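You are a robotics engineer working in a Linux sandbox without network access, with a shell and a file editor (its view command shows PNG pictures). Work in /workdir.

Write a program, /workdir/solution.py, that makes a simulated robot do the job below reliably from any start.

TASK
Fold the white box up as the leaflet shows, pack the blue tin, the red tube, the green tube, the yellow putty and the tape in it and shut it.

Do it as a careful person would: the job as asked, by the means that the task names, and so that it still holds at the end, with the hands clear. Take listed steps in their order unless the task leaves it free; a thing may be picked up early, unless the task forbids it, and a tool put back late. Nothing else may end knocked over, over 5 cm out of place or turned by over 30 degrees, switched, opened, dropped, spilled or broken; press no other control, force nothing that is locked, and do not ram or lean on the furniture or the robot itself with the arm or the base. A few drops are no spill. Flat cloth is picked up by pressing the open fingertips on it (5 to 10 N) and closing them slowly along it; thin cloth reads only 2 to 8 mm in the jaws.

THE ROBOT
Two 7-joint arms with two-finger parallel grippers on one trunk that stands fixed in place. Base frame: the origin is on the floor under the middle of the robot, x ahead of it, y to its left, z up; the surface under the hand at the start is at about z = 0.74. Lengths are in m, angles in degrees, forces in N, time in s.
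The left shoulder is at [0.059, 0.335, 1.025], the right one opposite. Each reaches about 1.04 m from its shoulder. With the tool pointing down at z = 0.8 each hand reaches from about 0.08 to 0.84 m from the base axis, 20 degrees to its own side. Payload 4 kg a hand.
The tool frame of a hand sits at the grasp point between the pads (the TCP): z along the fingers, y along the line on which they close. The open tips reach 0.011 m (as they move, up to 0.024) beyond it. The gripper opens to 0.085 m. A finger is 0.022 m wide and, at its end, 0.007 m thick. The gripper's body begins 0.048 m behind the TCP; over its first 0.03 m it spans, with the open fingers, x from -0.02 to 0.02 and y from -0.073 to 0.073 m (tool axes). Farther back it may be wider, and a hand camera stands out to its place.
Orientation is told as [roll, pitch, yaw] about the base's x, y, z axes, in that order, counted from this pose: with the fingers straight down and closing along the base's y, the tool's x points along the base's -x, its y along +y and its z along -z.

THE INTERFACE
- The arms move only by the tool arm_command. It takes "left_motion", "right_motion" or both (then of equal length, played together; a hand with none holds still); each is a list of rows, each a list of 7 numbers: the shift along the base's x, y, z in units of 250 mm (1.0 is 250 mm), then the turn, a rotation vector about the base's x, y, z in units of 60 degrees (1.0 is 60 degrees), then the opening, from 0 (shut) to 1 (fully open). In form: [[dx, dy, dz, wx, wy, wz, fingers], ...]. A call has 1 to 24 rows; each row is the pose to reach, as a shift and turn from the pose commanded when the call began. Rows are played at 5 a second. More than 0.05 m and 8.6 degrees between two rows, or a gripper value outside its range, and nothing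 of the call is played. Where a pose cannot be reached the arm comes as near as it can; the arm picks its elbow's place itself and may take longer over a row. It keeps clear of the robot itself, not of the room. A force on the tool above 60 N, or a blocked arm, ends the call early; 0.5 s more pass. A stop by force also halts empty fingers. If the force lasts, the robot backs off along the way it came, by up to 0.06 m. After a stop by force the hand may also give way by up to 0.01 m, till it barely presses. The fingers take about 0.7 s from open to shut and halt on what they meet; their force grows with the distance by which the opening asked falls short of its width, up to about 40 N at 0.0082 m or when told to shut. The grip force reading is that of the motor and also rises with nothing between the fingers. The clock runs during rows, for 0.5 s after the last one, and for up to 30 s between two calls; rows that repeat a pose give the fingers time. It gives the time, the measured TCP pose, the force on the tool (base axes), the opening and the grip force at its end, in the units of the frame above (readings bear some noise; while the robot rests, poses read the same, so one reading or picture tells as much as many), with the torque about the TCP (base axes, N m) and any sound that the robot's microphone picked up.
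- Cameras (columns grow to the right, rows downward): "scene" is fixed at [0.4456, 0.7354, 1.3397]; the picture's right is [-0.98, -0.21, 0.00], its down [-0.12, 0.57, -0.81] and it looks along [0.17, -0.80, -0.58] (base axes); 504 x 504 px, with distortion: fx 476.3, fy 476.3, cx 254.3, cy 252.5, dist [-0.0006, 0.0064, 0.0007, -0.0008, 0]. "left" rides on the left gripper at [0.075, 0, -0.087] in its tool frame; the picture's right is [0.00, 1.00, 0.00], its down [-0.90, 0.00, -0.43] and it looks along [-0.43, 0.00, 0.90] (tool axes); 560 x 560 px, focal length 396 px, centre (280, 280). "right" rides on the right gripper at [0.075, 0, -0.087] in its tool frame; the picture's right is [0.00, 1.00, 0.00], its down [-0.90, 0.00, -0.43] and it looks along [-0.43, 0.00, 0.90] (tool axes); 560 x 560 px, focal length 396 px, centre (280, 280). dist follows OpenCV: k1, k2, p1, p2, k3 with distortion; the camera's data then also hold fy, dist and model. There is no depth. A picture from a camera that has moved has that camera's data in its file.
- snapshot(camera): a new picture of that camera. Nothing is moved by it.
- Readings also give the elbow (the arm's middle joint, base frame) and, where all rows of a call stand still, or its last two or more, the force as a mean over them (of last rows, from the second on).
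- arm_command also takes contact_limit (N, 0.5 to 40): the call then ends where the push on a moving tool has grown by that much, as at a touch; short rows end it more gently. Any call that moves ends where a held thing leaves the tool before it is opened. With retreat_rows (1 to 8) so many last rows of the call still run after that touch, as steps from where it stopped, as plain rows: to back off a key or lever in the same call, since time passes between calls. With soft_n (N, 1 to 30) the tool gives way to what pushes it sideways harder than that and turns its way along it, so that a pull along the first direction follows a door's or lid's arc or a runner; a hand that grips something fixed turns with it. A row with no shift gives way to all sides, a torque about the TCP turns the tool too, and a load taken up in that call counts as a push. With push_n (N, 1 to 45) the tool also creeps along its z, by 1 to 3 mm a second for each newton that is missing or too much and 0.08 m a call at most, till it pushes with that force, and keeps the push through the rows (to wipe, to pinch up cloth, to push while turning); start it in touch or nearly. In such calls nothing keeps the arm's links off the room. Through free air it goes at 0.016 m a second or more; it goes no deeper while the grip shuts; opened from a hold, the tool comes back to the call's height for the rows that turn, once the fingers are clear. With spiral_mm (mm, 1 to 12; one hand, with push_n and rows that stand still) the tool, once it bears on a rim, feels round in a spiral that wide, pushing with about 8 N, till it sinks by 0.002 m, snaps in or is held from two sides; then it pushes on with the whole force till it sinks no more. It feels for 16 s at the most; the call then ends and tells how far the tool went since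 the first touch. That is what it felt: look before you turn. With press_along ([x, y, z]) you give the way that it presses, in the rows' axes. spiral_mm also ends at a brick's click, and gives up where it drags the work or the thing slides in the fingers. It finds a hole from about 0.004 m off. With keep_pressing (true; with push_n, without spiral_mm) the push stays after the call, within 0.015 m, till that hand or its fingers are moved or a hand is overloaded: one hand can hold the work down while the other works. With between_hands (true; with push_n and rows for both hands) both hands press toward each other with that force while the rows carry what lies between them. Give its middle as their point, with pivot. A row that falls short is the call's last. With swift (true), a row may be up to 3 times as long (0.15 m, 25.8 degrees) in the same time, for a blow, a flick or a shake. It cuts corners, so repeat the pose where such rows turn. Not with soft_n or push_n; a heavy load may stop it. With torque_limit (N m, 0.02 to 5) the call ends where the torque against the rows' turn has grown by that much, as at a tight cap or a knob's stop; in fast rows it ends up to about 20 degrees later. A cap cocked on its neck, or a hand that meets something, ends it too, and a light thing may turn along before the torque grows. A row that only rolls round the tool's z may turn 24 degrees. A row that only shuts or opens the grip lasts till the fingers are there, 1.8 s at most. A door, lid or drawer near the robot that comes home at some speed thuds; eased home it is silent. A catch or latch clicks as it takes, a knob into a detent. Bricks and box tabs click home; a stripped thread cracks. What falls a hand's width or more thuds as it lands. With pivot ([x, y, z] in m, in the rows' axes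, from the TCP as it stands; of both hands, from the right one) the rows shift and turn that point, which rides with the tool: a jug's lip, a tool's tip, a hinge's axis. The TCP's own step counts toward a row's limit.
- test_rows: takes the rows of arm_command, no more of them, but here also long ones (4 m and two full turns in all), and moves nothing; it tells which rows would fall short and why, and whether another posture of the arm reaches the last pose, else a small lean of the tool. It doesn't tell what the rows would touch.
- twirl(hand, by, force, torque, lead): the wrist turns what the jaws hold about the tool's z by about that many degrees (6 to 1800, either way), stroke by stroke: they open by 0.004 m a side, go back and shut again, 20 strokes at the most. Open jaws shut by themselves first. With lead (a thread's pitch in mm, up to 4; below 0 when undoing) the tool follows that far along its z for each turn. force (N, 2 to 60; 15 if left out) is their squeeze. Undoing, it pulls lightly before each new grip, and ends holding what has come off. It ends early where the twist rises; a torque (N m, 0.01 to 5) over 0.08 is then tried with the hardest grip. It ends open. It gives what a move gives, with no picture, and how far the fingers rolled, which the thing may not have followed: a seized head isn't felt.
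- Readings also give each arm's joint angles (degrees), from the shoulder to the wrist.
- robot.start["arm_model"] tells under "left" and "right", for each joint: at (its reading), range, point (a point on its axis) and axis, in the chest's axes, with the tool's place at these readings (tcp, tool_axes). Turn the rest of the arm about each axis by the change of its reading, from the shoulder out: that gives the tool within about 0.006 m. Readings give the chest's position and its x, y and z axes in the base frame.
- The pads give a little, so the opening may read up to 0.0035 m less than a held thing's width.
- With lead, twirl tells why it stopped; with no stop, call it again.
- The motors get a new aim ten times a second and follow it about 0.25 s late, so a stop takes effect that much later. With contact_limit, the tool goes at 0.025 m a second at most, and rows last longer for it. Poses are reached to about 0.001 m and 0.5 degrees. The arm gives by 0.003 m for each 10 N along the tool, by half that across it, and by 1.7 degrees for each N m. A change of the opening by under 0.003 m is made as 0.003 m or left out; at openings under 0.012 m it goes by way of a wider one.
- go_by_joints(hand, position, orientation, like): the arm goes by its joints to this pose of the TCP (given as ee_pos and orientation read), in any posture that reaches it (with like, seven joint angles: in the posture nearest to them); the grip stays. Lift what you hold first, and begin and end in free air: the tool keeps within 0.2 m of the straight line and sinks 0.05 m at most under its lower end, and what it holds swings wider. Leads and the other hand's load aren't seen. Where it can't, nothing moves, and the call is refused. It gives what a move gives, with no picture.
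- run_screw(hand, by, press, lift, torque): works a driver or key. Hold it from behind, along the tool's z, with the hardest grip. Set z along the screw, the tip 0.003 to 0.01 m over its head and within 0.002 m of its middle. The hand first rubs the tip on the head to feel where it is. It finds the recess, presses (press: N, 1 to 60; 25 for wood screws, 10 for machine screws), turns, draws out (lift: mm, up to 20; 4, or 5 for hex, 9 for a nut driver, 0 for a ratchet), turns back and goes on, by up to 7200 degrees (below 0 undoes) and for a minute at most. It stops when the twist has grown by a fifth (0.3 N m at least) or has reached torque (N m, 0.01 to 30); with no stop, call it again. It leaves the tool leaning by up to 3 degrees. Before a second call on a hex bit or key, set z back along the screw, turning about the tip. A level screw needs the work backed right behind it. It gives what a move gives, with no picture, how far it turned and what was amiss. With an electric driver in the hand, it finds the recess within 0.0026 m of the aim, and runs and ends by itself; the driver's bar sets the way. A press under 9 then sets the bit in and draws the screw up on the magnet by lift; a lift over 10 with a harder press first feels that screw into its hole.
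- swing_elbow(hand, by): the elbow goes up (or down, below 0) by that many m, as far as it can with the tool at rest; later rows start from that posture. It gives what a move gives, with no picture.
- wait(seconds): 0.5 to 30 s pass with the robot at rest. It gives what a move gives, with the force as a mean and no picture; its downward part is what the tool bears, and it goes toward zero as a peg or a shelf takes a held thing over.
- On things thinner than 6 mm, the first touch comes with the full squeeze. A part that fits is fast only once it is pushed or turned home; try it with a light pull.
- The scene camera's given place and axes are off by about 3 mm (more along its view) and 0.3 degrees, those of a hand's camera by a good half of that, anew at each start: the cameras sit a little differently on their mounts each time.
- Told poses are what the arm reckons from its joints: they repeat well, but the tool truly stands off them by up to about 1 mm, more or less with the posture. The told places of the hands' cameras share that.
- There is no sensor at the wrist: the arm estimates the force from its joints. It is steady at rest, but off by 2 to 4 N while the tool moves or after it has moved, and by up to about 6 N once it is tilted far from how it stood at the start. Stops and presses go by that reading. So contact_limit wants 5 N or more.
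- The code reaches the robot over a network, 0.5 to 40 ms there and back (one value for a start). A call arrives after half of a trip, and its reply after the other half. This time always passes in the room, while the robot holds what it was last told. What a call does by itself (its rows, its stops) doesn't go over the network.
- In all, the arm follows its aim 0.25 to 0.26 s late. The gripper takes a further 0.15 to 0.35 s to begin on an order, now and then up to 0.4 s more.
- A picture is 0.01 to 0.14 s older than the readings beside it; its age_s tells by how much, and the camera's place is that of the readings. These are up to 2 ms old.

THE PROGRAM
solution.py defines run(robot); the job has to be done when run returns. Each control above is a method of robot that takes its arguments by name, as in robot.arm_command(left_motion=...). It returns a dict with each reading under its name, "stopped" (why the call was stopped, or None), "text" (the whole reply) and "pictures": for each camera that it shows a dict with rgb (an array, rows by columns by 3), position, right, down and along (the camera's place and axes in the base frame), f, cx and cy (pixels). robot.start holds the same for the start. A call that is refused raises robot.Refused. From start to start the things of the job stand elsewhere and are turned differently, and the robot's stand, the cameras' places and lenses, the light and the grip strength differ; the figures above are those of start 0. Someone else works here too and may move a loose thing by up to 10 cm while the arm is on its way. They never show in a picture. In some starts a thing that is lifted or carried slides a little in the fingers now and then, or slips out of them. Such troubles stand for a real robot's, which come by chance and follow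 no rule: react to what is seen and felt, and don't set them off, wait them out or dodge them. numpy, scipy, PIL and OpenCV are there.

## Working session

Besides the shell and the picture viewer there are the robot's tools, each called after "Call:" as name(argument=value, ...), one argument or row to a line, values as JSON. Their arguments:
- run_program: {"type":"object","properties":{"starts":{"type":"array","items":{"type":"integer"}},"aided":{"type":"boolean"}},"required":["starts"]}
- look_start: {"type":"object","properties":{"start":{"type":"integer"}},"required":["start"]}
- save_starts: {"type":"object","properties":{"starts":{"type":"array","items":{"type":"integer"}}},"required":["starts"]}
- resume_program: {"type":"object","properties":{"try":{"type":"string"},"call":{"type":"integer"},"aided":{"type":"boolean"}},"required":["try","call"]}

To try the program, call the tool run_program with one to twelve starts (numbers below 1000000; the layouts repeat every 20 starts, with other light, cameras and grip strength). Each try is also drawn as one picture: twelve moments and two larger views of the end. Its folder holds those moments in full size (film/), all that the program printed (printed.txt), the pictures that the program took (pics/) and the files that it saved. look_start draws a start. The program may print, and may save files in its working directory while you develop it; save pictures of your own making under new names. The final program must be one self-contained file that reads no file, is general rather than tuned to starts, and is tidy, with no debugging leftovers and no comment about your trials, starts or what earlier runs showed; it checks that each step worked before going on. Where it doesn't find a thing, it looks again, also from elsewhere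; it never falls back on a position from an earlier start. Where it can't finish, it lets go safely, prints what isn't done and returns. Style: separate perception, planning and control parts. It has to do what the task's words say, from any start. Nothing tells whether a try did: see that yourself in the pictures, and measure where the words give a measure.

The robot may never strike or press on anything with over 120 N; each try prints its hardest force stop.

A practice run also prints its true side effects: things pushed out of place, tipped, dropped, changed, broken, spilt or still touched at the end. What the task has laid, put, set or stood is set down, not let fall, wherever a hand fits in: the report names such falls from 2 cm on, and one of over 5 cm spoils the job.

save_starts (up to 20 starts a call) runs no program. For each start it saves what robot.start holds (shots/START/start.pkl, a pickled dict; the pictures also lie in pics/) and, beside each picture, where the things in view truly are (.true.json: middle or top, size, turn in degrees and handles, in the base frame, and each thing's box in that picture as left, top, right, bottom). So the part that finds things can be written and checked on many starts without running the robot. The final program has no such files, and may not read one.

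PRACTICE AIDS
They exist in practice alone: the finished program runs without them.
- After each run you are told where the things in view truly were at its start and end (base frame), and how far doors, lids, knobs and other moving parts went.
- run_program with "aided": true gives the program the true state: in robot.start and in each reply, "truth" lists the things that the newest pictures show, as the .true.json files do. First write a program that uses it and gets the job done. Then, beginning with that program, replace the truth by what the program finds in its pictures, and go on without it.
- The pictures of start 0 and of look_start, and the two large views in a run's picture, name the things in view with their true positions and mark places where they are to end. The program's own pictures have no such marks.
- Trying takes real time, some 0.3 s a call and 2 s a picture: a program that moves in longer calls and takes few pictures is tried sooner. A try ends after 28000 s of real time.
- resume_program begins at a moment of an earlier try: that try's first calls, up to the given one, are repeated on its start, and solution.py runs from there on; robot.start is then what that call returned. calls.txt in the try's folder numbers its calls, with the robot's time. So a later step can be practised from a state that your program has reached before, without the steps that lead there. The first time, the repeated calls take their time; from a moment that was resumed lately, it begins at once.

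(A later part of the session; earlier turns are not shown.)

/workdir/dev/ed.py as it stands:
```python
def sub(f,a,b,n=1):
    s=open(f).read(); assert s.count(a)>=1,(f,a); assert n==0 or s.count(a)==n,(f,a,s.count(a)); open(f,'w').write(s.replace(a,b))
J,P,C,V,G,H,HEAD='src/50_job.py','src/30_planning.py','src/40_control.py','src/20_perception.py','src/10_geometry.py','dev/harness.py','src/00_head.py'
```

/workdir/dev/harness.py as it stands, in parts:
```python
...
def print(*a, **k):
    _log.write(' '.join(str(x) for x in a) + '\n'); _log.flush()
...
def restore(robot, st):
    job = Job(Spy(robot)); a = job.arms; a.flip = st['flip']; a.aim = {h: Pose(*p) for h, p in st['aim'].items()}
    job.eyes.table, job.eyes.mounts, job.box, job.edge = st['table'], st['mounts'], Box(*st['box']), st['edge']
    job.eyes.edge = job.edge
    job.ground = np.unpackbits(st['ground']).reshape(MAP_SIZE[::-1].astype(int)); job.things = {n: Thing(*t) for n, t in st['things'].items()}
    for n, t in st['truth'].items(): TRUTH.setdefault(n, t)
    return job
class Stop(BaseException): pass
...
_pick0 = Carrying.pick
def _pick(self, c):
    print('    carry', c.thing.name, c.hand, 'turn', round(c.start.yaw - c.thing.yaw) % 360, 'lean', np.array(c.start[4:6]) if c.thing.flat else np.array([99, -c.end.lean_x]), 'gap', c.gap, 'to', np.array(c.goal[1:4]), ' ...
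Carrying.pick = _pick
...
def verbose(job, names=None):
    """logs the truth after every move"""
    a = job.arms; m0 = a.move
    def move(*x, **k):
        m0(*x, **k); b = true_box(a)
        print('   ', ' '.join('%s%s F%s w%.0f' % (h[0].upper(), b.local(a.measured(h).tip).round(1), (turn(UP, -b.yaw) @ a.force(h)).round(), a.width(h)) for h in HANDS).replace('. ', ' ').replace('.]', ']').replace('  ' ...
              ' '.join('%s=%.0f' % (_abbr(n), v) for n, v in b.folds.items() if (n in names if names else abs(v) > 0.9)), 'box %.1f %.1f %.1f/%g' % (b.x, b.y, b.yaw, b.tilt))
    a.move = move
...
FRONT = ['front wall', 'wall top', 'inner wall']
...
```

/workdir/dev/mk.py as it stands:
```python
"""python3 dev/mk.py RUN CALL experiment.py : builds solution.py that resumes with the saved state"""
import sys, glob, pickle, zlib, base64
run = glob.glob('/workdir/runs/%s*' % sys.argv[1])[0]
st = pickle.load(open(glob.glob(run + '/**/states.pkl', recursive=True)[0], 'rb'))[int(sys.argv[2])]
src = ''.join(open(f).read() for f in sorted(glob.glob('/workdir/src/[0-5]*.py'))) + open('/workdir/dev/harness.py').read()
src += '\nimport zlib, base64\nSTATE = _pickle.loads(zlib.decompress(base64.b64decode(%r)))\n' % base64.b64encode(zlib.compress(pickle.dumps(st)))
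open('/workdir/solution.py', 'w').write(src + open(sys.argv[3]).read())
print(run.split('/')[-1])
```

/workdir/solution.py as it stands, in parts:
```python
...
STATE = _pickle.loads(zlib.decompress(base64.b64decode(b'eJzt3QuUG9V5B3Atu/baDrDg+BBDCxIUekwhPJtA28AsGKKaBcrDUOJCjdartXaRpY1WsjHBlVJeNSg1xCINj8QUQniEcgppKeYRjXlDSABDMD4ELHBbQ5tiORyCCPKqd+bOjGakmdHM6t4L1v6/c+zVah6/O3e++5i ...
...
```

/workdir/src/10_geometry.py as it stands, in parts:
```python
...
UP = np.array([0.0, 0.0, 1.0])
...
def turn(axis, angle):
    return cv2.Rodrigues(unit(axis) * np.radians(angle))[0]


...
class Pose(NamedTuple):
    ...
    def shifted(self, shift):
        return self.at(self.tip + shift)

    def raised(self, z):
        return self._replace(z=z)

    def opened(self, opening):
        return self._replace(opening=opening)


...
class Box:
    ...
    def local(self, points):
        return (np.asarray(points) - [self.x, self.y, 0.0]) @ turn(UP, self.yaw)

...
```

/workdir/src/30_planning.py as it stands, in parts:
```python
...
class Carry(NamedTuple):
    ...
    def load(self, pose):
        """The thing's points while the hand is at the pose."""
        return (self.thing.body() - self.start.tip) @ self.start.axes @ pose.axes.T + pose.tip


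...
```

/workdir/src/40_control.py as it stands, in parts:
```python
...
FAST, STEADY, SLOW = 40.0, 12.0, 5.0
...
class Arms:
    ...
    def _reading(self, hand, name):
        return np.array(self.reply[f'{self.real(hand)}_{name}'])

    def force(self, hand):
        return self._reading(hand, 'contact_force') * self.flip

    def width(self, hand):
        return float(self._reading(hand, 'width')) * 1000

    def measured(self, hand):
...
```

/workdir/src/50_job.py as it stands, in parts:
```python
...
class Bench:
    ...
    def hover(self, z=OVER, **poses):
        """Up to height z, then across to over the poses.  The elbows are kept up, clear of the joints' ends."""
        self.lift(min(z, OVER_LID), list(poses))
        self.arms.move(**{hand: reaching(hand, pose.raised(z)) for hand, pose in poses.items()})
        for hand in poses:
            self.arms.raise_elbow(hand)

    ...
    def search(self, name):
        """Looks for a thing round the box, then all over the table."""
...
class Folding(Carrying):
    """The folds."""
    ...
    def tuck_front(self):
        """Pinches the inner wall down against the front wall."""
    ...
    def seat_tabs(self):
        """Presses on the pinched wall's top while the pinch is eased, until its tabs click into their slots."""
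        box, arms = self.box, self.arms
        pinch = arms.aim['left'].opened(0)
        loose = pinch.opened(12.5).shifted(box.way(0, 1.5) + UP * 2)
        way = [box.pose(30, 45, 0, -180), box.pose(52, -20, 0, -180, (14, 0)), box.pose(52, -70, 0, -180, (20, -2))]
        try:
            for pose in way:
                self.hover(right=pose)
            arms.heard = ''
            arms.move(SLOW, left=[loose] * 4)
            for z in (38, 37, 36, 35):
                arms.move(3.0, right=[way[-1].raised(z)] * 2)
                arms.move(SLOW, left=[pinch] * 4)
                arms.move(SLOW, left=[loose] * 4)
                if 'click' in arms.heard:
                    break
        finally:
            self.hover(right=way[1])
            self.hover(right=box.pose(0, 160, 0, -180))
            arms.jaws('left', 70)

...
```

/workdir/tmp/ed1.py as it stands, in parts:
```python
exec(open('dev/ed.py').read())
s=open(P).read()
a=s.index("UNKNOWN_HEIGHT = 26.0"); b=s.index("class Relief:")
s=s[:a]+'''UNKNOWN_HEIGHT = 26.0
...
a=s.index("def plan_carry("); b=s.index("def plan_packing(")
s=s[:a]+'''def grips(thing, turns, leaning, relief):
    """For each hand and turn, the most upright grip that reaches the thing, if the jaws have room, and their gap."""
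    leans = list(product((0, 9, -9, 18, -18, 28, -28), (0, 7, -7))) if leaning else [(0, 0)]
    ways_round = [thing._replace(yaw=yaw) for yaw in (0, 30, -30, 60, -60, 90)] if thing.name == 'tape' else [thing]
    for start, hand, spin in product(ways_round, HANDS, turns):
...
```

```bash
cd /workdir && cat > tmp/seat.py <<'E'
import glob,re,pickle,sys
for d in sorted(sum([glob.glob('runs/%s*'%p) for p in sys.argv[1:]],[])):
    try: t=open(d+'/log.txt').read()
    except: continue
    m=re.search(r'== tuck_front call (\d+)\n(.*?)== (\w+) call (\d+)',t,re.S)
    if not m: continue
    try: J=pickle.load(open(d+'/jlog.pkl','rb'))
    except: continue
    J=[j for j in J if j[2]=='tuck_front']
    flip='flip -1' in t
    hand=6 if flip else 7
    low=[j for j in J if j[hand][2]<0.74+0.024+0.062 and j[hand][2]>0.74+0.024+0.04]
    desc=re.search(r'descent r (.*)',m.group(2))
    look=(re.findall(r'look true (.*?) err (\[.*?\])',t[:m.start()]) or [''])[-1]
    print(d[5:],'M' if flip else ' ','low',len(low),[round((j[hand][2]-0.74)*1000-22.5,1) for j in low][:7],'click' in m.group(2),desc and desc.group(1)[:22],look)
E
python3 tmp/seat.py '05[6-9]' '06[0-4]'
```

```text
058_start130   low 3 [53.8, 53.9, 52.1] True None 
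059_start140   low 3 [55.1, 55.1, 54.3] True [ 55. -69.  38.] 0.6 f ('103 11 180.5/0', '[-2.3  0.7  0.6]')
059_start142 M low 3 [55.4, 54.2, 52.6] True [ 55. -69.  38.] 0.6 f ('96 27 181.1/0', '[-2.6  0.6  0.5]')
059_start146   low 3 [53.9, 53.6, 52.4] True [ 54. -69.  38.] 0.6 f ('99 18 180.3/0', '[-1.8  0.9  0.6]')
059_start149   low 3 [54.8, 53.6, 52.3] True [ 55. -69.  38.] 0.5 f ('96 24 180.9/0', '[-2.3  0.2  0.6]')
059_start151   low 3 [55.5, 55.5, 52.8] True [ 55. -70.  38.] 0.2 f ('98 8 180.7/0', '[-1.4 -0.   0.6]')
059_start155   low 3 [53.5, 53.8, 52.3] True [ 56. -69.  38.] 0.4 f ('103 17 180.0/0', '[-1.6  0.3  0.5]')
062_start161   low 3 [55.0, 54.1, 52.3] True [ 56. -70.  38.] 0.3 f ('101 26 180.4/0', '[-2.3 -0.6  0.7]')
062_start163   low 3 [54.9, 53.7, 52.4] True [ 55. -69.  38.] 0.4 f ('102 5 181.0/0', '[-1.  -0.3  0.6]')
062_start164   low 3 [54.9, 53.9, 52.5] True [ 55. -69.  38.] 0.4 f ('98 24 180.5/0', '[-2.4  0.8  0.5]')
062_start165   low 3 [55.4, 54.4, 53.7] True [ 54. -70.  38.] 0.3 f ('100 19 179.9/0', '[-1.8  1.2  0.3]')
062_start167   low 3 [55.6, 54.9, 54.0] True [ 57. -70.  38.] 0.2 f ('102 24 180.6/0', '[-0.7 -0.6  0.1]')
062_start168   low 3 [55.3, 55.1, 53.7] True [ 57. -71.  38.] 0.4 f ('103 19 180.1/0', '[-1.9 -0.2  0.4]')
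062_start170   low 3 [54.0, 53.2, 52.2] True [ 54. -69.  38.] 0.4 f ('99 19 179.6/0', '[-1.5  0.3  0.6]')
062_start172   low 3 [53.9, 53.9, 52.5] True [ 54. -69.  38.] 0.5 f ('97 4 180.5/0', '[-1.2 -0.2  0.4]')
062_start173   low 3 [55.3, 54.1, 52.7] True [ 55. -69.  38.] 0.5 f ('103 25 180.1/0', '[-1.8  0.1  0.5]')
062_start176 M low 3 [53.7, 53.6, 52.1] True [ 55. -68.  38.] 0.5 f ('99 8 180.3/0', '[-2.5 -0.5  0.6]')
062_start178   low 3 [54.1, 54.1, 52.4] True [ 51. -70.  38.] 0.2 f ('98 15 182.1/0', '[ 0.2 -0.1 -0.2]')
062_start179   low 9 [52.7, 53.2, 53.2, 53.2, 53.2, 53.2, 53.2] True [ 54. -69.  38.] 0.5 f ('97 15 180.9/0', '[-1.4  0.2  0.5]')
064_start181   low 3 [52.9, 52.9, 51.9] True [ 55. -69.  38.] 0.4 f ('102 25 179.9/0', '[-2.2 -0.3  0.5]')
064_start182 M low 38 [54.0, 54.0, 54.1, 54.1, 54.1, 54.2, 54.2] False [ 53. -69.  38.] 0.1 f ('97 24 181.4/0', '[-0.9  0.7  0.4]')
064_start183   low 3 [54.8, 53.4, 52.4] True [ 53. -69.  38.] 0.2 f ('100 11 181.7/0', '[-0.9  0.2  0.2]')
064_start184   low 3 [54.2, 54.0, 52.7] True [ 54. -69.  38.] 0.2 f ('100 25 180.8/0', '[-1.5  0.8  0.6]')
064_start186   low 3 [54.0, 54.3, 52.4] True [ 54. -69.  38.] 0.2 f ('99 16 180.5/0', '[-1.5 -0.1  0.4]')
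064_start187   low 3 [54.3, 53.9, 52.6] True [ 54. -70.  38.] 0.6 f ('104 24 180.5/0', '[-0.   0.5  0.1]')
064_start189   low 3 [55.0, 54.9, 52.4] True [ 54. -69.  38.] 0.5 f ('96 26 180.9/0', '[-2.  -0.1  0.5]')
064_start191   low 3 [55.5, 54.2, 52.8] True [ 55. -69.  38.] 0.4 f ('102 7 180.3/0', '[-1.4 -1.2  0.4]')
064_start192   low 3 [55.2, 55.1, 53.1] True [ 54. -69.  38.] 0.3 f ('102 2 180.3/0', '[-0.9  0.4  0.2]')
064_start194   low 3 [55.2, 54.0, 52.3] True [ 56. -69.  38.] 0.2 f ('100 18 180.3/0', '[-2.5  0.7  0.8]')
064_start195   low 3 [54.7, 54.4, 53.1] True [ 55. -69.  38.] 0.4 f ('99 13 181.3/0', '[-1.3 -0.   0.8]')
064_start197   low 3 [54.0, 53.8, 52.5] True [ 54. -68.  38.] 0.4 f ('97 24 180.8/0', '[-1.4  0.3  0.4]')
```

```bash
cd /workdir && grep "== tuck_front" runs/064_start189/log.txt runs/062_start179/log.txt runs/064_start197/log.txt; grep -l "TOP=7" runs/0[0-5]*/log.txt | head -30
```

```text
runs/064_start189/log.txt:== tuck_front call 342
runs/062_start179/log.txt:== tuck_front call 327
runs/064_start197/log.txt:== tuck_front call 295
runs/023_start9/log.txt
runs/026_start9/log.txt
runs/029_start9/log.txt
runs/030_start9/log.txt
runs/036_start9/log.txt
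runs/037_start9/log.txt
runs/041_start2/log.txt
runs/042_start2/log.txt
runs/043_start2/log.txt
runs/044_start2/log.txt
runs/045_start2/log.txt
runs/050_start18/log.txt
runs/051_start18/log.txt
runs/053_start115/log.txt
runs/057_start130/log.txt
runs/058_start130/log.txt
```

```bash
cd /workdir && for r in 058_start130 057_start130 045_start2; do echo "## $r"; grep -E "TOP=|click|==" runs/$r/log.txt | cut -c1-200 | tail -22; done
```

```text
## 058_start130
== tuck_front call 0
    L[-39.6 -73.3 21.3] F[-2 1 6] w8 R[ 1.6 30.8 73.6] F[ 1 -3 -0] w0 FRONT=90 TOP=56 INNER=123 box 345.4 19.5 180.7/0
    L[-39.5 -73.4 21.2] F[-3 1 7] w8 R[31.5 44.9 73.9] F[-2 -0 0] w0 FRONT=90 TOP=56 INNER=123 box 345.5 19.3 180.8/0
    L[-39.5 -73.4 21.2] F[-3 1 7] w8 R[ 54.9 -19.1 73.7] F[-1 0 -0] w0 FRONT=90 TOP=57 INNER=123 box 345.5 19.4 180.8/0
    L[-39.5 -73.3 21.2] F[-3 1 6] w8 R[ 55.3 -69.8 73.6] F[-1 -0 1] w0 FRONT=90 TOP=57 INNER=123 box 345.5 19.4 180.8/0
    L[-39.1 -71.3 21.5] F[-4 0 1] w13 R[ 55.2 -68.3 73.7] F[-1 -1 -1] w0 FRONT=90 TOP=51 INNER=119 box 345.4 20.7 180.9/0
    L[-39.9 -71.8 21.1] F[-4 -3 1] w13 R[ 54.3 -69.7 53.7] F[ 3 8 36] w0 FRONT=89 TOP=75 INNER=98 box 345.0 21.0 181.0/2
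    L[-39.8 -73.6 20.8] F[-2 -4 4] w8 R[ 54.3 -69 53.8] F[ 3 10 36] w0 FRONT=90 TOP=73 INNER=107 box 345.0 20.0 181.0/1
   !! heard: click, click
    L[-39.7 -73.2 20.7] F[-6 -3 -1] w13 R[ 54.4 -71.3 52 ] F[ 1 4 32] w0 FRONT=90 TOP=92 INNER=88 box 344.0 20.0 180.0/5
    L[-39.9 -72.9 21.6] F[-4 2 1] w13 R[ 54.1 -69.2 73.5] F[-1 -0 -1] w0 FRONT=89 TOP=91 INNER=88 box 344.1 19.2 180.2/0
    L[-39.9 -72.9 21.7] F[-3 2 1] w13 R[ 54 -18.8 73.4] F[-0 -1 0] w0 FRONT=89 TOP=91 INNER=88 box 344.1 19.2 180.2/0
    L[-40 -72.8 21.7] F[-2 2 1] w13 R[ -3 160.7 74.1] F[-0 -1 -0] w0 FRONT=89 TOP=91 INNER=88 box 343.9 19.3 180.1/0
    L[-39.9 -72.9 21.5] F[-2 2 1] w70 R[ -2.9 160.1 73.9] F[-1 -2 -0] w0 FRONT=89 TOP=91 INNER=88 box 343.9 19.3 180.1/0
  look true 95 19 179.9/0 err [ 0.7  1.5 -0.1] FRONT=89 TOP=91 INNER=88 NS=89 NFE=90 FS=89 FFE=90 t=676
== shift_tray call 41
               L[ -1 20 259] F[-2 -2 2] R[-26 210 258] F[-1 1 2] FRONT=89 TOP=89 INNER=90 FLAP=17 NS=89 NFE=90 NBE=82 NW=34 FS=89 FFE=90 FBE=82 FW=22 box 377.2 84.9 180.0/0 t=693
## 057_start130
    L[-39.1 -82.7 114.1] F[2 4 1] w81 R[ 1.5 29 74 ] F[-0 -0 -0] w0 FRONT=50 TOP=26 INNER=68 box 345.1 19.1 180.7/0
    L[-39.2 -82.7 114.1] F[2 4 1] w81 R[ 1.3 30 7.3] F[ 0 -1 -1] w0 FRONT=50 TOP=26 INNER=68 box 345.1 19.1 180.7/0
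    L[-38.9 -82.5 114.2] F[2 4 1] w81 R[ 1.5 30 3.7] F[ 3 4 21] w0 FRONT=50 TOP=26 INNER=68 box 345.1 19.2 180.7/0
    L[-39.5 -39.1 52.2] F[2 1 0] w81 R[ 1.4 29.9 3.7] F[ 3 4 21] w0 FRONT=86 TOP=26 INNER=68 box 345.2 19.4 180.7/0
    L[-37.7 -58.5 40.7] F[1 2 1] w43 R[ 1.4 30 3.7] F[ 3 3 21] w0 FRONT=88 TOP=26 INNER=70 box 345.2 19.5 180.7/0
    L[-37.7 -60.2 36.4] F[0 1 2] w37 R[ 1.4 30 3.7] F[ 3 3 21] w0 FRONT=87 TOP=32 INNER=84 box 345.2 19.6 180.6/0
    L[-38.9 -62.8 33.8] F[0 0 6] w27 R[ 1.3 29.9 3.7] F[ 3 3 21] w0 FRONT=91 TOP=35 INNER=100 box 345.3 19.5 180.6/0
    L[-39.5 -69.4 28.8] F[-0 -1 12] w16 R[ 1.4 29.7 3.7] F[ 3 3 21] w0 FRONT=90 TOP=47 INNER=114 box 345.3 19.4 180.6/0
    L[-39.7 -73.1 22 ] F[-0 -1 7] w8 R[ 1.5 29.9 3.7] F[ 3 3 21] w0 FRONT=91 TOP=55 INNER=124 box 345.5 19.6 180.6/0
    L[-40 -73.2 22 ] F[-0 -1 7] w8 R[ 2 30.4 73.9] F[ 1 -1 -2] w0 FRONT=90 TOP=56 INNER=123 box 345.5 19.4 180.7/0
    L[-39.5 -73.3 22 ] F[-1 -1 8] w8 R[31.5 45.4 74.1] F[-1 -1 1] w0 FRONT=90 TOP=56 INNER=123 box 345.9 19.3 180.6/0
    L[-39.5 -73.2 21.9] F[-0 -1 9] w8 R[ 55.3 -19.1 74 ] F[-1 -1 -0] w0 FRONT=90 TOP=57 INNER=123 box 346.0 19.4 180.6/0
    L[-39.5 -73.4 21.9] F[-0 -1 7] w8 R[ 55.6 -70.3 73.8] F[-2 -1 0] w0 FRONT=90 TOP=57 INNER=123 box 346.0 19.2 180.6/0
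    L[-40 -71.6 21.3] F[-1 -0 1] w13 R[ 54.1 -70.4 74 ] F[-1 0 0] w0 FRONT=90 TOP=51 INNER=119 box 344.9 20.0 181.2/0
    L[-39.9 -73.8 21.4] F[-2 -4 -0] w14 R[ 54.3 -74.7 55 ] F[ 3 5 38] w0 FRONT=89 TOP=74 INNER=100 box 345.0 19.0 181.0/5
    L[-40.1 -73.1 20 ] F[-2 -2 2] w9 R[ 53.9 -69.7 53.1] F[ 3 11 35] w0 FRONT=90 TOP=83 INNER=98 box 345.0 20.0 181.0/2
   !! heard: click, click
    L[-38.9 -76.4 19.8] F[-3 -3 -1] w13 R[ 54.8 -74.7 52.3] F[ 1 4 29] w0 FRONT=90 TOP=89 INNER=91 box 342.0 18.0 178.0/9
    L[-39.5 -73.6 20.9] F[-4 -1 1] w12 R[ 54.7 -69.7 73.7] F[-1 1 -1] w0 FRONT=89 TOP=88 INNER=91 box 343.2 18.9 179.6/0
    L[-39.6 -73.6 20.9] F[-4 -0 1] w12 R[ 53 -18.7 74 ] F[-1 -1 -0] w0 FRONT=89 TOP=88 INNER=91 box 343.1 19.0 179.6/0
    L[-39.7 -73.4 21 ] F[-3 -0 3] w12 R[ -6.4 160.3 74.2] F[-2 -0 0] w0 FRONT=89 TOP=88 INNER=91 box 343.0 19.1 179.5/0
    L[-39.6 -73.5 20.8] F[-3 -0 3] w69 R[ -5.8 159.5 73.9] F[-2 -1 0] w0 FRONT=89 TOP=88 INNER=91 box 343.0 19.1 179.5/0
## 045_start2
    L[-41.9 -70.2 22.3] F[1 0 2] w14 R[ 51.7 -69.4 73.3] F[ 1 -0 -1] w0 FRONT=90 TOP=50 INNER=119 box 348.5 17.5 180.1/0
    L[-41.7 -72.7 22.4] F[-0 -2 3] w13 R[ 51.2 -70.1 52.8] F[ 4 9 34] w0 FRONT=89 TOP=73 INNER=101 box 347.0 16.0 179.0/3
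    L[-42.1 -73.8 21.5] F[-0 -2 5] w9 R[ 51.3 -69.1 52.2] F[ 5 9 32] w0 FRONT=90 TOP=80 INNER=100 box 347.0 16.0 179.0/2
   !! heard: click, click
    L[-40.6 -74.9 21.4] F[-1 -2 2] w13 R[ 52 -71.4 51.1] F[ 3 4 29] w0 FRONT=90 TOP=90 INNER=90 box 347.0 16.0 178.0/6
    L[-41.3 -72.5 22.6] F[0 0 3] w12 R[ 52.7 -68.9 73.4] F[ 1 -0 -1] w0 FRONT=89 TOP=89 INNER=90 box 347.4 16.3 179.0/0
    L[-41.5 -72.4 22.7] F[0 0 2] w12 R[50 0.7 74.1] F[ 0 0 -0] w0 FRONT=89 TOP=89 INNER=90 box 347.1 16.3 178.9/0
    L[-41.6 -72.3 22.7] F[0 1 2] w12 R[ -7.1 160 73.9] F[-1 -2 0] w0 FRONT=89 TOP=89 INNER=90 box 346.9 16.3 178.7/0
    L[-41.6 -72.3 22.7] F[0 0 2] w24 R[ -8.2 159.7 73.1] F[ 0 -1 0] w0 FRONT=89 TOP=89 INNER=90 box 346.9 16.3 178.7/0
    L[-41.5 -72.3 75 ] F[1 1 0] w24 R[ -8.2 159.7 73.1] F[ 0 -1 0] w0 FRONT=89 TOP=89 INNER=90 box 346.9 16.3 178.7/0
    L[-41.7 -72.5 170.3] F[1 1 2] w24 R[ -8.5 160 168.6] F[ 0 1 -1] w0 FRONT=89 TOP=89 INNER=90 box 346.9 16.3 178.7/0
    L[-24.3 -75.4 259.9] F[2 0 0] w85 R[ 15.1 186.2 258.4] F[-1 -0 -0] w85 FRONT=89 TOP=89 INNER=90 box 346.6 16.3 178.5/0
  look true 97 16 178.5/0 err [-0.2 -1.5 -0. ] FRONT=89 TOP=89 INNER=90 FLAP=15(29) NS=89 NFE=90 NBE=84 NW=34 FS=89 FFE=90 FBE=82 FW=23(0) t=580
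== shift_tray call 35
    L[-42.3 -70.8 74.6] F[1 1 2] w25 R[ 14.9 186.1 258.4] F[-0 0 0] w85 FRONT=89 TOP=89 INNER=90 box 346.6 16.3 178.5/0
    L[-41.6 -72.1 23.6] F[ 2 -0 1] w8 R[ 14.8 185 258.4] F[-0 0 0] w85 FRONT=90 TOP=89 INNER=92 box 346.6 15.2 178.4/0
    L[-41.3 -77.6 23.5] F[1 0 2] w8 R[ 16.7 257 258.4] F[-0 0 0] w85 FRONT=90 TOP=89 INNER=92 box 370.6 84.4 173.9/0
    L[-41.3 -77.5 23.5] F[1 0 2] w25 R[ 16.7 257 258.4] F[-0 -0 0] w85 FRONT=89 TOP=87 INNER=92 box 370.6 84.4 173.9/0
    L[-41.9 -78.2 75.5] F[1 0 1] w25 R[ 16.8 257 258.4] F[-0 0 0] w85 FRONT=89 TOP=87 INNER=92 box 370.6 84.4 173.9/0
    L[-41.7 -78.6 170.2] F[ 1 -0 1] w25 R[ 16.7 257 258.3] F[-1 0 0] w85 FRONT=89 TOP=87 INNER=92 box 370.6 84.4 173.9/0
    L[-24.8 -75.3 260 ] F[2 1 0] w85 R[ 21.7 185.7 259.2] F[-0 0 -0] w85 FRONT=89 TOP=87 INNER=92 box 377.6 84.7 179.3/0
  look true 128 85 179.3/0 err [ 0.2 -0.6  0.6] FRONT=89 TOP=87 INNER=92 FLAP=15(29) NS=89 NFE=90 NBE=84 NW=34 FS=89 FFE=90 FBE=82 FW=23(0) t=598
```

```bash
cd /workdir && python3 - <<'E'
exec(open('dev/ed.py').read())
sub(H, "w%.0f' % (h[0].upper(), b.local(a.measured(h).tip).round(1), (turn(UP, -b.yaw) @ a.force(h)).round(), a.width(h))", "w%.1f g%.0f' % (h[0].upper(), b.local(a.measured(h).tip).round(1), (turn(UP, -b.yaw) @ a.force(h)).round(), a.width(h), a._reading(h, 'grasp_force'))")
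E
cat > dev/e3.py <<'E'
def seat_tabs(self):
        box, arms = self.box, self.arms
        pinch = arms.aim['left'].opened(0)
        loose = pinch.opened(12.5).shifted(box.way(0, 1.5) + UP * 2)
        way = [box.pose(30, 45, 0, -180), box.pose(52, -20, 0, -180, (14, 0)), box.pose(52, -70, 0, -180, (20, -2))]
        for pose in way:
            self.hover(right=pose)
        verbose(self, FRONT)
        arms.heard = ''
        arms.move(SLOW, left=[loose] * 4)
        for z in (50, 47, 44, 41, 38):
            arms.move(3.0, right=[way[-1].raised(z)] * 2)
        for z in (38, 40, 42, 44, 46, 48):
            arms.move(3.0, right=[way[-1].raised(z)] * 2, left=[pinch] * 4)
            if arms.width('left') < 10: break
        arms.move(3.0, right=[way[-1].raised(38)] * 2)
        arms.move(SLOW, left=[loose] * 4)
Folding.seat_tabs = seat_tabs
def run(robot):
    job = restore(robot, STATE)
    job.tuck_front()
E
python3 dev/mk.py 064_start182 306 dev/e3.py
```

```text
064_start182
```

Call:
resume_program(
  try="064_start182",
  call=306,
  aided=true,
)

```text
start 182: the program ran to its end; ended at 657 s after 35 calls; force stops 0; side effects: kit box front is still touched; kit box roll is still touched; kit box inner is still touched; picture: runs/066_start182/film.png
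truly, at the start (base frame, m): white box middle [0.392, -0.035, 0.741], turned -1.0 degrees; blue tin middle [0.469, 0.357, 0.749], turned -51.0 degrees; white box inside top [0.392, -0.034, 0.742], turned -1.0 degrees; red tube middle [0.319, 0.32, 0.748], turned 2.0 degrees; green tube middle [0.426, -0.308, 0.748], turned 13.0 degrees; yellow putty middle [0.531, -0.31, 0.748], turned 142.0 degrees; tape middle [0.615, -0.345, 0.749], turned 118.0 degrees; white box right lid wing middle [0.49, 0.163, 0.741], turned to 0.0 degrees (shut 90.0, open 0.0); white box lid middle [0.394, 0.16, 0.741], turned to 0.0 degrees (shut 90.0, open 0.0); white box back wall middle [0.393, 0.065, 0.741], turned to -0.0 degrees (shut 90.0, open 0.0); white box right back ear middle [0.498, 0.063, 0.741], turned to 0.0 degrees (shut 90.0, open 0.0); white box lid flap middle [0.395, 0.252, 0.741], turned to 0.0 degrees (shut 90.0, open 0.0); white box left lid wing middle [0.298, 0.165, 0.741], turned to 0.0 degrees (shut 90.0, open 0.0); white box right side middle [0.498, -0.036, 0.741], turned to -0.0 degrees (shut 90.0, open 0.0); white box left back ear middle [0.288, 0.066, 0.741], turned to 0.0 degrees (shut 90.0, open 0.0); white box inner wall middle [0.39, -0.189, 0.741], turned to -0.0 degrees (shut 90.0, open 0.0)
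truly, at the end (base frame, m): white box middle [0.346, -0.026, 0.744], turned -1.0 degrees; blue tin middle [0.469, 0.357, 0.749], turned -51.0 degrees; white box inside top [0.346, -0.024, 0.745], turned -1.0 degrees; red tube middle [0.32, 0.356, 0.748], turned -1.0 degrees; green tube middle [0.426, -0.308, 0.748], turned 13.0 degrees; tape middle [0.615, -0.345, 0.749], turned 118.0 degrees; white box right front ear middle [0.397, -0.101, 0.766], turned to 89.6 degrees (shut 90.0, open 0.0); white box wall top middle [0.344, -0.1, 0.791], turned to 73.0 degrees (shut 90.0, open 0.0); white box left front ear middle [0.292, -0.098, 0.766], turned to 89.6 degrees (shut 90.0, open 0.0); white box inner wall middle [0.344, -0.095, 0.768], turned to 102.1 degrees (shut 90.0, open 0.0); white box front wall middle [0.344, -0.102, 0.766], turned to 89.4 degrees (shut 90.0, open 0.0); white box right side middle [0.428, -0.028, 0.768], turned to 88.5 degrees (shut 90.0, open 0.0); white box left side middle [0.264, -0.024, 0.768], turned to 88.5 degrees (shut 90.0, open 0.0); white box right back ear middle [0.404, 0.048, 0.771], turned to 82.4 degrees (shut 90.0, open 0.0); white box left back ear middle [0.293, 0.051, 0.771], turned to 83.2 degrees (shut 90.0, open 0.0); white box back wall middle [0.349, 0.074, 0.746], turned to -2.6 degrees (shut 90.0, open 0.0)
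truly, parts that move: white box right lid wing turns from 90 (shut) to 0 (open) degrees: 0 at the start, 0 to 0 on the way, 0 at the end; white box lid turns from 90 (shut) to 0 (open) degrees: 0 at the start, -0.2 to 0 on the way, -0.2 at the end; white box back wall turns from 90 (shut) to 0 (open) degrees: -0 at the start, -2.6 to 0.2 on the way, -2.6 at the end; white box right back ear turns from 90 (shut) to 0 (open) degrees: 0 at the start, 0 to 82.4 on the way, 82.4 at the end; white box lid flap turns from 90 (shut) to 0 (open) degrees: 0 at the start, 0 to 0 on the way, 0 at the end; white box left lid wing turns from 90 (shut) to 0 (open) degrees: 0 at the start, 0 to 0 on the way, 0 at the end; white box right side turns from 90 (shut) to 0 (open) degrees: -0 at the start, -0 to 88.5 on the way, 88.5 at the end; white box left back ear turns from 90 (shut) to 0 (open) degrees: 0 at the start, 0 to 83.2 on the way, 83.2 at the end
```

```bash
cd /workdir && cat $(ls -d runs/* | tail -1)/log.txt | cut -c1-260
```

```text
== tuck_front call 0
    L[-40.3 -70.5 21.1] F[-1 1 2] w12.9 g1 R[ 52.6 -68.9 74 ] F[1 0 1] w0.0 g17 FRONT=90 TOP=53 INNER=118 box 346.3 25.3 181.7/0
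   ~~ descent r [ 53. -69.  50.] 0.5 from wall top
    L[-40.9 -71 21 ] F[-1 -1 2] w13.3 g1 R[ 51.9 -70.2 55.7] F[ 0 1 15] w0.0 g17 FRONT=90 TOP=62 INNER=109 box 346.0 25.0 182.0/1
    L[-40.9 -71.1 20.9] F[-2 -2 2] w12.9 g1 R[ 51.6 -69.6 54.3] F[ 2 3 19] w0.0 g17 FRONT=89 TOP=76 INNER=96 box 346.0 25.0 182.0/1
    L[-41 -71.3 21.1] F[-2 -2 1] w12.9 g2 R[ 51.6 -69.9 54.2] F[ 3 4 24] w0.0 g16 FRONT=89 TOP=76 INNER=96 box 346.0 25.0 182.0/1
    L[-41 -71.4 21.1] F[-2 -2 1] w12.9 g2 R[ 51.6 -70.1 54.2] F[ 3 5 30] w0.0 g16 FRONT=89 TOP=76 INNER=96 box 346.0 25.0 182.0/1
    L[-41 -71.7 21.1] F[-2 -3 1] w13.3 g2 R[ 51.7 -70.6 54.3] F[ 3 6 36] w0.0 g16 FRONT=89 TOP=76 INNER=96 box 346.0 25.0 182.0/1
    L[-40.4 -71.1 20.9] F[-0 -0 5] w12.9 g20 R[ 52.5 -68.7 54.3] F[ 3 8 36] w0.0 g16 FRONT=89 TOP=76 INNER=96 box 346.0 25.5 181.5/0
    L[-40.4 -71.1 20.9] F[-0 -0 5] w12.9 g19 R[ 52.5 -68.6 54.2] F[ 3 7 33] w0.0 g16 FRONT=89 TOP=76 INNER=96 box 346.0 25.5 181.5/0
    L[-40.5 -71.1 20.9] F[-1 -0 5] w12.3 g19 R[ 52.4 -68.5 54.2] F[ 3 6 29] w0.0 g16 FRONT=89 TOP=76 INNER=97 box 346.0 25.5 181.5/0
    L[-40.5 -71.3 20.9] F[-0 -0 6] w11.9 g18 R[ 52.4 -68.4 54.4] F[ 2 5 25] w0.0 g16 FRONT=89 TOP=74 INNER=99 box 346.0 25.5 181.5/0
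    L[-40.5 -71.5 20.9] F[-0 -1 6] w11.5 g17 R[ 52.5 -68.4 54.7] F[ 1 4 21] w0.0 g16 FRONT=89 TOP=74 INNER=100 box 346.0 25.5 181.5/0
    L[-40.5 -71.5 20.6] F[-0 -1 6] w11.2 g16 R[ 52.5 -68.3 54.8] F[ 0 4 18] w0.0 g16 FRONT=89 TOP=73 INNER=102 box 346.0 25.5 181.5/0
    L[-40.5 -71.6 20.6] F[-1 -2 5] w10.9 g16 R[ 52.4 -68.5 54.5] F[ 4 8 37] w0.0 g16 FRONT=89 TOP=73 INNER=102 box 346.0 25.5 181.5/0
    L[-38.9 -71.5 21.4] F[ 1 -3 0] w13.3 g2 R[ 53.2 -69.1 54.7] F[ 2 6 34] w0.0 g17 FRONT=89 TOP=73 INNER=102 box 346.0 26.0 181.0/2
```

```bash
cd /workdir && sed -i 's/    job.tuck_front()/    job.tuck_front(); a = job.arms; job.lift(120)\n    for w in (40, 0, 0, 30, 0): a.jaws("left", w)/' dev/e3.py && python3 dev/mk.py 064_start197 295 dev/e3.py
```

```text
064_start197
```

Call:
resume_program(
  try="064_start197",
  call=295,
  aided=true,
)

```text
start 197: the program ran to its end; ended at 643 s after 38 calls; force stops 0; side effects: none; picture: runs/067_start197/film.png
truly, at the start (base frame, m): white box middle [0.536, 0.03, 0.741], turned -163.0 degrees; blue tin middle [0.723, 0.297, 0.749], turned 109.0 degrees; white box inside top [0.537, 0.028, 0.742], turned -163.0 degrees; red tube middle [0.551, 0.289, 0.748], turned -3.0 degrees; green tube middle [0.56, -0.368, 0.748], turned 8.0 degrees; yellow putty middle [0.75, -0.231, 0.748], turned 96.0 degrees; tape middle [0.772, -0.11, 0.749], turned -129.0 degrees; white box lid flap middle [0.618, -0.245, 0.741], turned to 0.0 degrees (shut 90.0, open 0.0); white box right lid wing middle [0.501, -0.188, 0.741], turned to 0.0 degrees (shut 90.0, open 0.0); white box inner wall middle [0.493, 0.177, 0.741], turned to -0.0 degrees (shut 90.0, open 0.0); white box wall top middle [0.5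, 0.151, 0.741], turned to -0.0 degrees (shut 90.0, open 0.0); white box lid middle [0.592, -0.158, 0.741], turned to 0.0 degrees (shut 90.0, open 0.0); white box front wall middle [0.508, 0.125, 0.741], turned to -0.0 degrees (shut 90.0, open 0.0); white box left front ear middle [0.608, 0.157, 0.741], turned to -0.0 degrees (shut 90.0, open 0.0); white box right front ear middle [0.406, 0.097, 0.741], turned to -0.0 degrees (shut 90.0, open 0.0); white box left lid wing middle [0.685, -0.134, 0.741], turned to 0.0 degrees (shut 90.0, open 0.0)
truly, at the end (base frame, m): white box middle [0.445, 0.024, 0.741], turned 179.0 degrees; blue tin middle [0.723, 0.297, 0.749], turned 109.0 degrees; white box inside top [0.445, 0.023, 0.743], turned 179.0 degrees; red tube middle [0.551, 0.289, 0.748], turned -3.0 degrees; green tube middle [0.56, -0.368, 0.748], turned 8.0 degrees; yellow putty middle [0.75, -0.231, 0.748], turned 96.0 degrees; tape middle [0.772, -0.11, 0.749], turned -129.0 degrees; white box wall top middle [0.446, 0.097, 0.79], turned to 88.8 degrees (shut 90.0, open 0.0); white box right front ear middle [0.394, 0.098, 0.766], turned to 89.6 degrees (shut 90.0, open 0.0); white box left front ear middle [0.499, 0.096, 0.766], turned to 89.6 degrees (shut 90.0, open 0.0); white box inner wall middle [0.446, 0.094, 0.766], turned to 90.4 degrees (shut 90.0, open 0.0); white box front wall middle [0.446, 0.1, 0.766], turned to 89.4 degrees (shut 90.0, open 0.0); white box right side middle [0.364, 0.026, 0.766], turned to 89.2 degrees (shut 90.0, open 0.0); white box left side middle [0.527, 0.023, 0.766], turned to 89.2 degrees (shut 90.0, open 0.0); white box right back ear middle [0.389, -0.051, 0.766], turned to 83.2 degrees (shut 90.0, open 0.0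); white box left back ear middle [0.499, -0.053, 0.766], turned to 82.3 degrees (shut 90.0, open 0.0)
truly, parts that move: white box lid flap turns from 90 (shut) to 0 (open) degrees: 0 at the start, 0 to 54.4 on the way, 15.7 at the end; white box right lid wing turns from 90 (shut) to 0 (open) degrees: 0 at the start, 0 to 63.3 on the way, 33.9 at the end; white box inner wall turns from 90 (shut) to 0 (open) degrees: -0 at the start, -0 to 122.5 on the way, 90.4 at the end; white box wall top turns from 90 (shut) to 0 (open) degrees: -0 at the start, -4.1 to 90.1 on the way, 88.8 at the end; white box lid turns from 90 (shut) to 0 (open) degrees: 0 at the start, -0.9 to 2.8 on the way, -0 at the end; white box front wall turns from 90 (shut) to 0 (open) degrees: -0 at the start, -2.6 to 91.3 on the way, 89.4 at the end; white box left front ear turns from 90 (shut) to 0 (open) degrees: -0 at the start, -14.8 to 139.1 on the way, 89.6 at the end; white box right front ear turns from 90 (shut) to 0 (open) degrees: -0 at the start, -14.3 to 143.6 on the way, 89.6 at the end
```

```bash
cd /workdir && cat $(ls -d runs/* | tail -1)/log.txt | cut -c1-260
```

```text
== tuck_front call 0
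    L[-38.9 -71.1 21.8] F[-1 -2 -2] w13.2 g2 R[ 55.3 -67.8 74 ] F[-0 0 1] w0.0 g30 FRONT=90 TOP=52 INNER=119 box 446.5 25.9 180.2/0
   ~~ descent r [ 56. -67.  50.] 0.9 from inner wall
    L[-39.5 -70.9 21.3] F[-2 -3 -4] w13.2 g2 R[ 54.3 -69.2 55.5] F[ 1 3 14] w0.0 g30 FRONT=90 TOP=58 INNER=113 box 447.0 26.0 181.0/1
    L[-39.3 -70.4 21.7] F[-2 -2 -3] w12.7 g1 R[ 54.1 -69 54.3] F[ 0 2 16] w0.0 g30 FRONT=89 TOP=74 INNER=98 box 447.0 26.0 181.0/1
    L[-39.3 -70.7 21.8] F[-1 -3 -3] w13.2 g2 R[ 54 -69.5 54 ] F[ 2 4 21] w0.0 g29 FRONT=89 TOP=75 INNER=97 box 447.0 26.0 181.0/1
    L[-39.3 -70.7 21.8] F[-2 -3 -3] w12.7 g2 R[ 54.1 -69.4 54 ] F[ 2 5 26] w0.0 g30 FRONT=89 TOP=75 INNER=97 box 447.0 26.0 181.0/1
    L[-39.3 -70.9 21.8] F[-2 -4 -3] w13.2 g2 R[ 54.1 -70 53.7] F[ 3 6 31] w0.0 g29 FRONT=89 TOP=76 INNER=97 box 447.0 26.0 181.0/1
    L[-38.3 -72.7 21.6] F[-1 -4 0] w8.0 g30 R[ 55.3 -67.7 53.7] F[ 3 7 31] w0.0 g30 FRONT=90 TOP=74 INNER=106 box 447.0 26.0 180.0/1
    L[-38.3 -72.7 21.6] F[-1 -4 0] w8.0 g31 R[ 55.1 -67.8 53.7] F[ 3 7 31] w0.0 g30 FRONT=90 TOP=74 INNER=106 box 447.0 26.0 180.0/1
   !! heard: click, click
    L[-39.4 -71.4 21.6] F[-2 -4 -2] w13.2 g1 R[ 54.1 -69.6 52.3] F[ 3 4 27] w0.0 g29 FRONT=90 TOP=90 INNER=90 box 446.0 26.0 180.0/3
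    L[-39.1 -72.8 74.8] F[-1 -1 -2] w12.7 g0 R[ 55 -67.9 73.6] F[ 1 0 -1] w0.0 g29 FRONT=89 TOP=89 INNER=90 box 445.1 24.1 179.1/0
    L[-38.6 -73.1 119.2] F[-1 -1 -1] w12.7 g0 R[ 55.5 -68.5 118.7] F[-0 -0 -2] w0.0 g29 FRONT=89 TOP=89 INNER=90 box 445.1 24.1 179.1/0
    L[-38.6 -73.1 119.4] F[-1 -1 -1] w40.0 g0 R[ 55.2 -68.5 118.3] F[-0 -0 -2] w0.0 g30 FRONT=89 TOP=89 INNER=90 box 445.1 24.1 179.1/0
    L[-38.6 -73.1 119.4] F[-1 -1 -1] w0.0 g30 R[ 55.2 -68.5 118.3] F[-0 -0 -2] w0.0 g30 FRONT=89 TOP=89 INNER=90 box 445.1 24.1 179.1/0
    L[-38.6 -73.1 119.4] F[-1 -1 -1] w0.0 g29 R[ 55.2 -68.5 118.3] F[-0 -0 -2] w0.0 g30 FRONT=89 TOP=89 INNER=90 box 445.1 24.1 179.1/0
    L[-38.6 -73.1 119.4] F[-1 -1 -1] w30.0 g0 R[ 55.2 -68.5 118.3] F[-0 -0 -2] w0.0 g30 FRONT=89 TOP=89 INNER=90 box 445.1 24.1 179.1/0
    L[-38.6 -73.1 119.4] F[-1 -1 -1] w0.0 g30 R[ 55.2 -68.6 118.3] F[-0 -0 -2] w0.0 g30 FRONT=89 TOP=89 INNER=90 box 445.1 24.1 179.1/0
```

```bash
cd /workdir && cat > dev/e3.py <<'E'
def seat_tabs(self):
        box, arms = self.box, self.arms
        pinch = arms.aim['left'].opened(0)
        loose = pinch.opened(12.5).shifted(box.way(0, 1.5) + UP * 2)
        way = [box.pose(30, 45, 0, -180), box.pose(52, -20, 0, -180, (14, 0)), box.pose(52, -70, 0, -180, (20, -2))]
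        for pose in way:
            self.hover(right=pose)
        verbose(self, FRONT)
        arms.heard = ''
        arms.move(SLOW, left=[loose] * 4)
        for _ in range(2):
            arms.move(3.0, right=[way[-1].raised(38)] * 2)
            for z in (38, 48, 51, 54, 57):
                arms.move(3.0, right=[way[-1].raised(z)] * 2, left=[pinch] * 4)
                if arms.width('left') < 9: break
            arms.move(3.0, right=[way[-1].raised(37)] * 2)
            arms.move(SLOW, left=[loose] * 4)
            if 'click' in arms.heard: break
Folding.seat_tabs = seat_tabs
def run(robot):
    job = restore(robot, STATE)
    job.tuck_front()
E
python3 dev/mk.py 064_start182 306 dev/e3.py
```

```text
064_start182
```

Call:
resume_program(
  try="064_start182",
  call=306,
  aided=true,
)

```text
start 182: the program ran to its end; ended at 650 s after 27 calls; force stops 0; side effects: kit box front is still touched; kit box roll is still touched; kit box inner is still touched; picture: runs/068_start182/film.png
truly, at the start (base frame, m): white box middle [0.392, -0.035, 0.741], turned -1.0 degrees; blue tin middle [0.469, 0.357, 0.749], turned -51.0 degrees; white box inside top [0.392, -0.034, 0.742], turned -1.0 degrees; red tube middle [0.319, 0.32, 0.748], turned 2.0 degrees; green tube middle [0.426, -0.308, 0.748], turned 13.0 degrees; yellow putty middle [0.531, -0.31, 0.748], turned 142.0 degrees; tape middle [0.615, -0.345, 0.749], turned 118.0 degrees; white box right lid wing middle [0.49, 0.163, 0.741], turned to 0.0 degrees (shut 90.0, open 0.0); white box lid middle [0.394, 0.16, 0.741], turned to 0.0 degrees (shut 90.0, open 0.0); white box back wall middle [0.393, 0.065, 0.741], turned to -0.0 degrees (shut 90.0, open 0.0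); white box right back ear middle [0.498, 0.063, 0.741], turned to 0.0 degrees (shut 90.0, open 0.0); white box lid flap middle [0.395, 0.252, 0.741], turned to 0.0 degrees (shut 90.0, open 0.0); white box left lid wing middle [0.298, 0.165, 0.741], turned to 0.0 degrees (shut 90.0, open 0.0); white box right side middle [0.498, -0.036, 0.741], turned to -0.0 degrees (shut 90.0, open 0.0); white box left back ear middle [0.288, 0.066, 0.741], turned to 0.0 degrees (shut 90.0, open 0.0); white box inner wall middle [0.39, -0.189, 0.741], turned to -0.0 degrees (shut 90.0, open 0.0)
truly, at the end (base frame, m): white box middle [0.345, -0.025, 0.746], turned -1.0 degrees; blue tin middle [0.469, 0.357, 0.749], turned -51.0 degrees; white box inside top [0.345, -0.024, 0.747], turned -1.0 degrees; red tube middle [0.32, 0.356, 0.748], turned -1.0 degrees; green tube middle [0.426, -0.308, 0.748], turned 13.0 degrees; tape middle [0.615, -0.345, 0.749], turned 118.0 degrees; white box right front ear middle [0.397, -0.1, 0.766], turned to 89.6 degrees (shut 90.0, open 0.0); white box wall top middle [0.344, -0.101, 0.79], turned to 91.9 degrees (shut 90.0, open 0.0); white box left front ear middle [0.292, -0.099, 0.766], turned to 89.6 degrees (shut 90.0, open 0.0); white box inner wall middle [0.344, -0.097, 0.766], turned to 88.7 degrees (shut 90.0, open 0.0); white box front wall middle [0.344, -0.102, 0.765], turned to 89.6 degrees (shut 90.0, open 0.0); white box right side middle [0.427, -0.028, 0.77], turned to 89.3 degrees (shut 90.0, open 0.0); white box left side middle [0.264, -0.026, 0.77], turned to 89.3 degrees (shut 90.0, open 0.0); white box right back ear middle [0.401, 0.049, 0.775], turned to 82.4 degrees (shut 90.0, open 0.0); white box left back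 ear middle [0.291, 0.05, 0.775], turned to 83.2 degrees (shut 90.0, open 0.0); white box back wall middle [0.347, 0.075, 0.751], turned to -2.1 degrees (shut 90.0, open 0.0)
truly, parts that move: white box right lid wing turns from 90 (shut) to 0 (open) degrees: 0 at the start, 0 to 0 on the way, 0 at the end; white box lid turns from 90 (shut) to 0 (open) degrees: 0 at the start, -0.2 to 0 on the way, -0.2 at the end; white box back wall turns from 90 (shut) to 0 (open) degrees: -0 at the start, -2.1 to 0.2 on the way, -2.1 at the end; white box right back ear turns from 90 (shut) to 0 (open) degrees: 0 at the start, 0 to 82.4 on the way, 82.4 at the end; white box lid flap turns from 90 (shut) to 0 (open) degrees: 0 at the start, 0 to 0 on the way, 0 at the end; white box left lid wing turns from 90 (shut) to 0 (open) degrees: 0 at the start, 0 to 0 on the way, 0 at the end; white box right side turns from 90 (shut) to 0 (open) degrees: -0 at the start, -0 to 89.3 on the way, 89.3 at the end; white box left back ear turns from 90 (shut) to 0 (open) degrees: 0 at the start, 0 to 83.2 on the way, 83.2 at the end
```

```bash
cd /workdir && cat $(ls -d runs/* | tail -1)/log.txt | cut -c1-260
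```

```text
== tuck_front call 0
    L[-40.2 -70.5 21.3] F[-0 0 2] w12.9 g0 R[ 53.3 -68.6 74.3] F[ 1 -1 0] w0.0 g16 FRONT=90 TOP=53 INNER=118 box 346.3 25.2 181.8/0
   ~~ descent r [ 53. -69.  38.] 0.3 from inner wall
    L[-40.6 -71.8 20.8] F[-1 -3 1] w13.3 g2 R[ 52.9 -70.7 54 ] F[ 4 7 36] w0.0 g16 FRONT=89 TOP=75 INNER=97 box 346.0 25.0 182.0/2
    L[-40.1 -71 20.4] F[ 0 -2 5] w12.3 g21 R[ 53.1 -68.4 54.1] F[ 4 8 36] w0.0 g16 FRONT=89 TOP=75 INNER=97 box 346.0 25.4 181.6/0
    L[-40.2 -72.7 20.3] F[ 0 -4 6] w8.0 g13 R[ 53.2 -68 54.6] F[ 1 3 15] w0.0 g16 FRONT=90 TOP=74 INNER=106 box 345.9 25.4 181.4/0
   !! heard: click, click
    L[-39.7 -73.6 19.5] F[-0 -5 3] w8.4 g13 R[ 53.8 -69.2 53.2] F[ 3 8 35] w0.0 g16 FRONT=90 TOP=85 INNER=96 box 346.0 25.0 181.0/1
    L[-40.6 -72.8 20.4] F[-1 -3 -0] w13.3 g1 R[ 52.6 -71.1 52.5] F[ 3 5 32] w0.0 g16 FRONT=90 TOP=92 INNER=89 box 345.0 25.0 181.0/4
```

```bash
cd /workdir && python3 - <<'E'
exec(open('dev/ed.py').read())
sub(J, '''            for z in (38, 37, 36, 35):
                arms.move(3.0, right=[way[-1].raised(z)] * 2)
                arms.move(SLOW, left=[pinch] * 4)
                arms.move(SLOW, left=[loose] * 4)
''', '''            for z in (38, 37, 36, 35):
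                arms.move(3.0, right=[way[-1].raised(z)] * 2)
                for eased in (z, 48, 51, 54):
                    arms.move(3.0, left=[pinch] * 4, right=way[-1].raised(eased))
                    if arms.width('left') < 9.5:
                        break
                arms.move(3.0, right=[way[-1].raised(z)] * 2)
                arms.move(SLOW, left=[loose] * 4)
''')
sub(J, '''        """Presses on the pinched wall's top while the pinch is eased, until its tabs click into their slots."""''',
'''        """Presses on the wall's top, pinches the tabs over their slots and lets them drop in, until they click.

        If the tabs drag too hard for the pinch to close, the press is eased while it closes.
        """''')
sub(H, "_pick0(self, c); print('    width %.1f' % self.arms.width(c.hand))", "_pick0(self, c); print('    width %.1f g%.0f' % (self.arms.width(c.hand), self.arms._reading(c.hand, 'grasp_force')))")
E
python3 - <<'E'
import glob,re
for d in sorted(glob.glob('/workdir/runs/05[6-9]*')+glob.glob('/workdir/runs/06[0-4]*')):
    t=open(d+'/log.txt').read()
    w={n:re.findall(r'carry %s.*\n    width (\S+)'%n,t) for n in ('blue','red','yellow','tape')}
    slips=len(re.findall(r'MISHAP (stopped.*held thing|the .* slipped)',t))
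    if any(w.values()): print(d[14:],' '.join('%s %s'%(n[0],v[0] if v else '-') for n,v in w.items()),'slips',slips)
E
```

```text
059_start140 b 74.0 r 22.4 y 32.0 t 44.0 slips 0
059_start142 b 74.1 r 22.4 y 31.9 t 46.0 slips 0
059_start146 b 73.9 r 22.7 y 32.0 t 46.1 slips 0
059_start149 b 73.9 r 22.9 y 31.9 t 42.9 slips 0
059_start151 b 74.0 r 22.4 y 32.8 t 44.8 slips 0
059_start155 b 49.9 r 22.1 y 31.9 t 42.8 slips 0
060_start140 b 74.0 r 22.4 y 32.0 t 42.3 slips 6
061_start140 b 74.0 r 22.4 y 32.0 t 43.6 slips 0
062_start161 b 73.8 r 22.4 y 31.8 t 45.8 slips 0
062_start163 b 74.1 r 22.3 y 33.2 t 42.5 slips 0
062_start164 b 50.7 r 22.4 y 32.0 t - slips 0
062_start165 b 74.0 r 22.3 y 43.9 t 42.4 slips 0
062_start167 b 74.0 r 22.4 y 32.0 t 43.2 slips 0
062_start168 b 74.0 r 22.5 y 44.0 t 45.2 slips 0
062_start170 b 74.0 r 22.8 y 32.0 t 45.2 slips 1
062_start172 b 73.9 r 22.3 y 31.9 t 46.8 slips 0
062_start173 b 74.0 r 22.7 y 32.1 t 44.0 slips 0
062_start176 b 50.1 r 22.4 y 31.9 t 44.0 slips 0
062_start178 b 49.9 r 22.4 y 32.0 t 46.3 slips 2
062_start179 b 74.0 r 22.7 y 32.0 t 46.0 slips 0
064_start181 b 74.1 r 22.3 y 32.0 t 46.0 slips 0
064_start182 b - r 22.4 y - t - slips 0
064_start183 b 73.9 r 22.4 y 32.7 t 42.2 slips 1
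064_start184 b 50.8 r 22.8 y 32.0 t 45.2 slips 0
064_start186 b 73.9 r 22.4 y 31.9 t 46.0 slips 0
064_start187 b 74.2 r 22.3 y 32.0 t 43.9 slips 0
064_start189 b 74.1 r 22.2 y 32.0 t 43.7 slips 0
064_start191 b 74.0 r 22.6 y 31.8 t 44.8 slips 0
064_start192 b 74.0 r 22.4 y 32.0 t 46.8 slips 0
064_start194 b 50.0 r 22.8 y 32.0 t 43.2 slips 0
064_start195 b 50.0 r 22.4 y 32.0 t 42.8 slips 0
064_start197 b 74.1 r 21.6 y 32.1 t 43.5 slips 0
```

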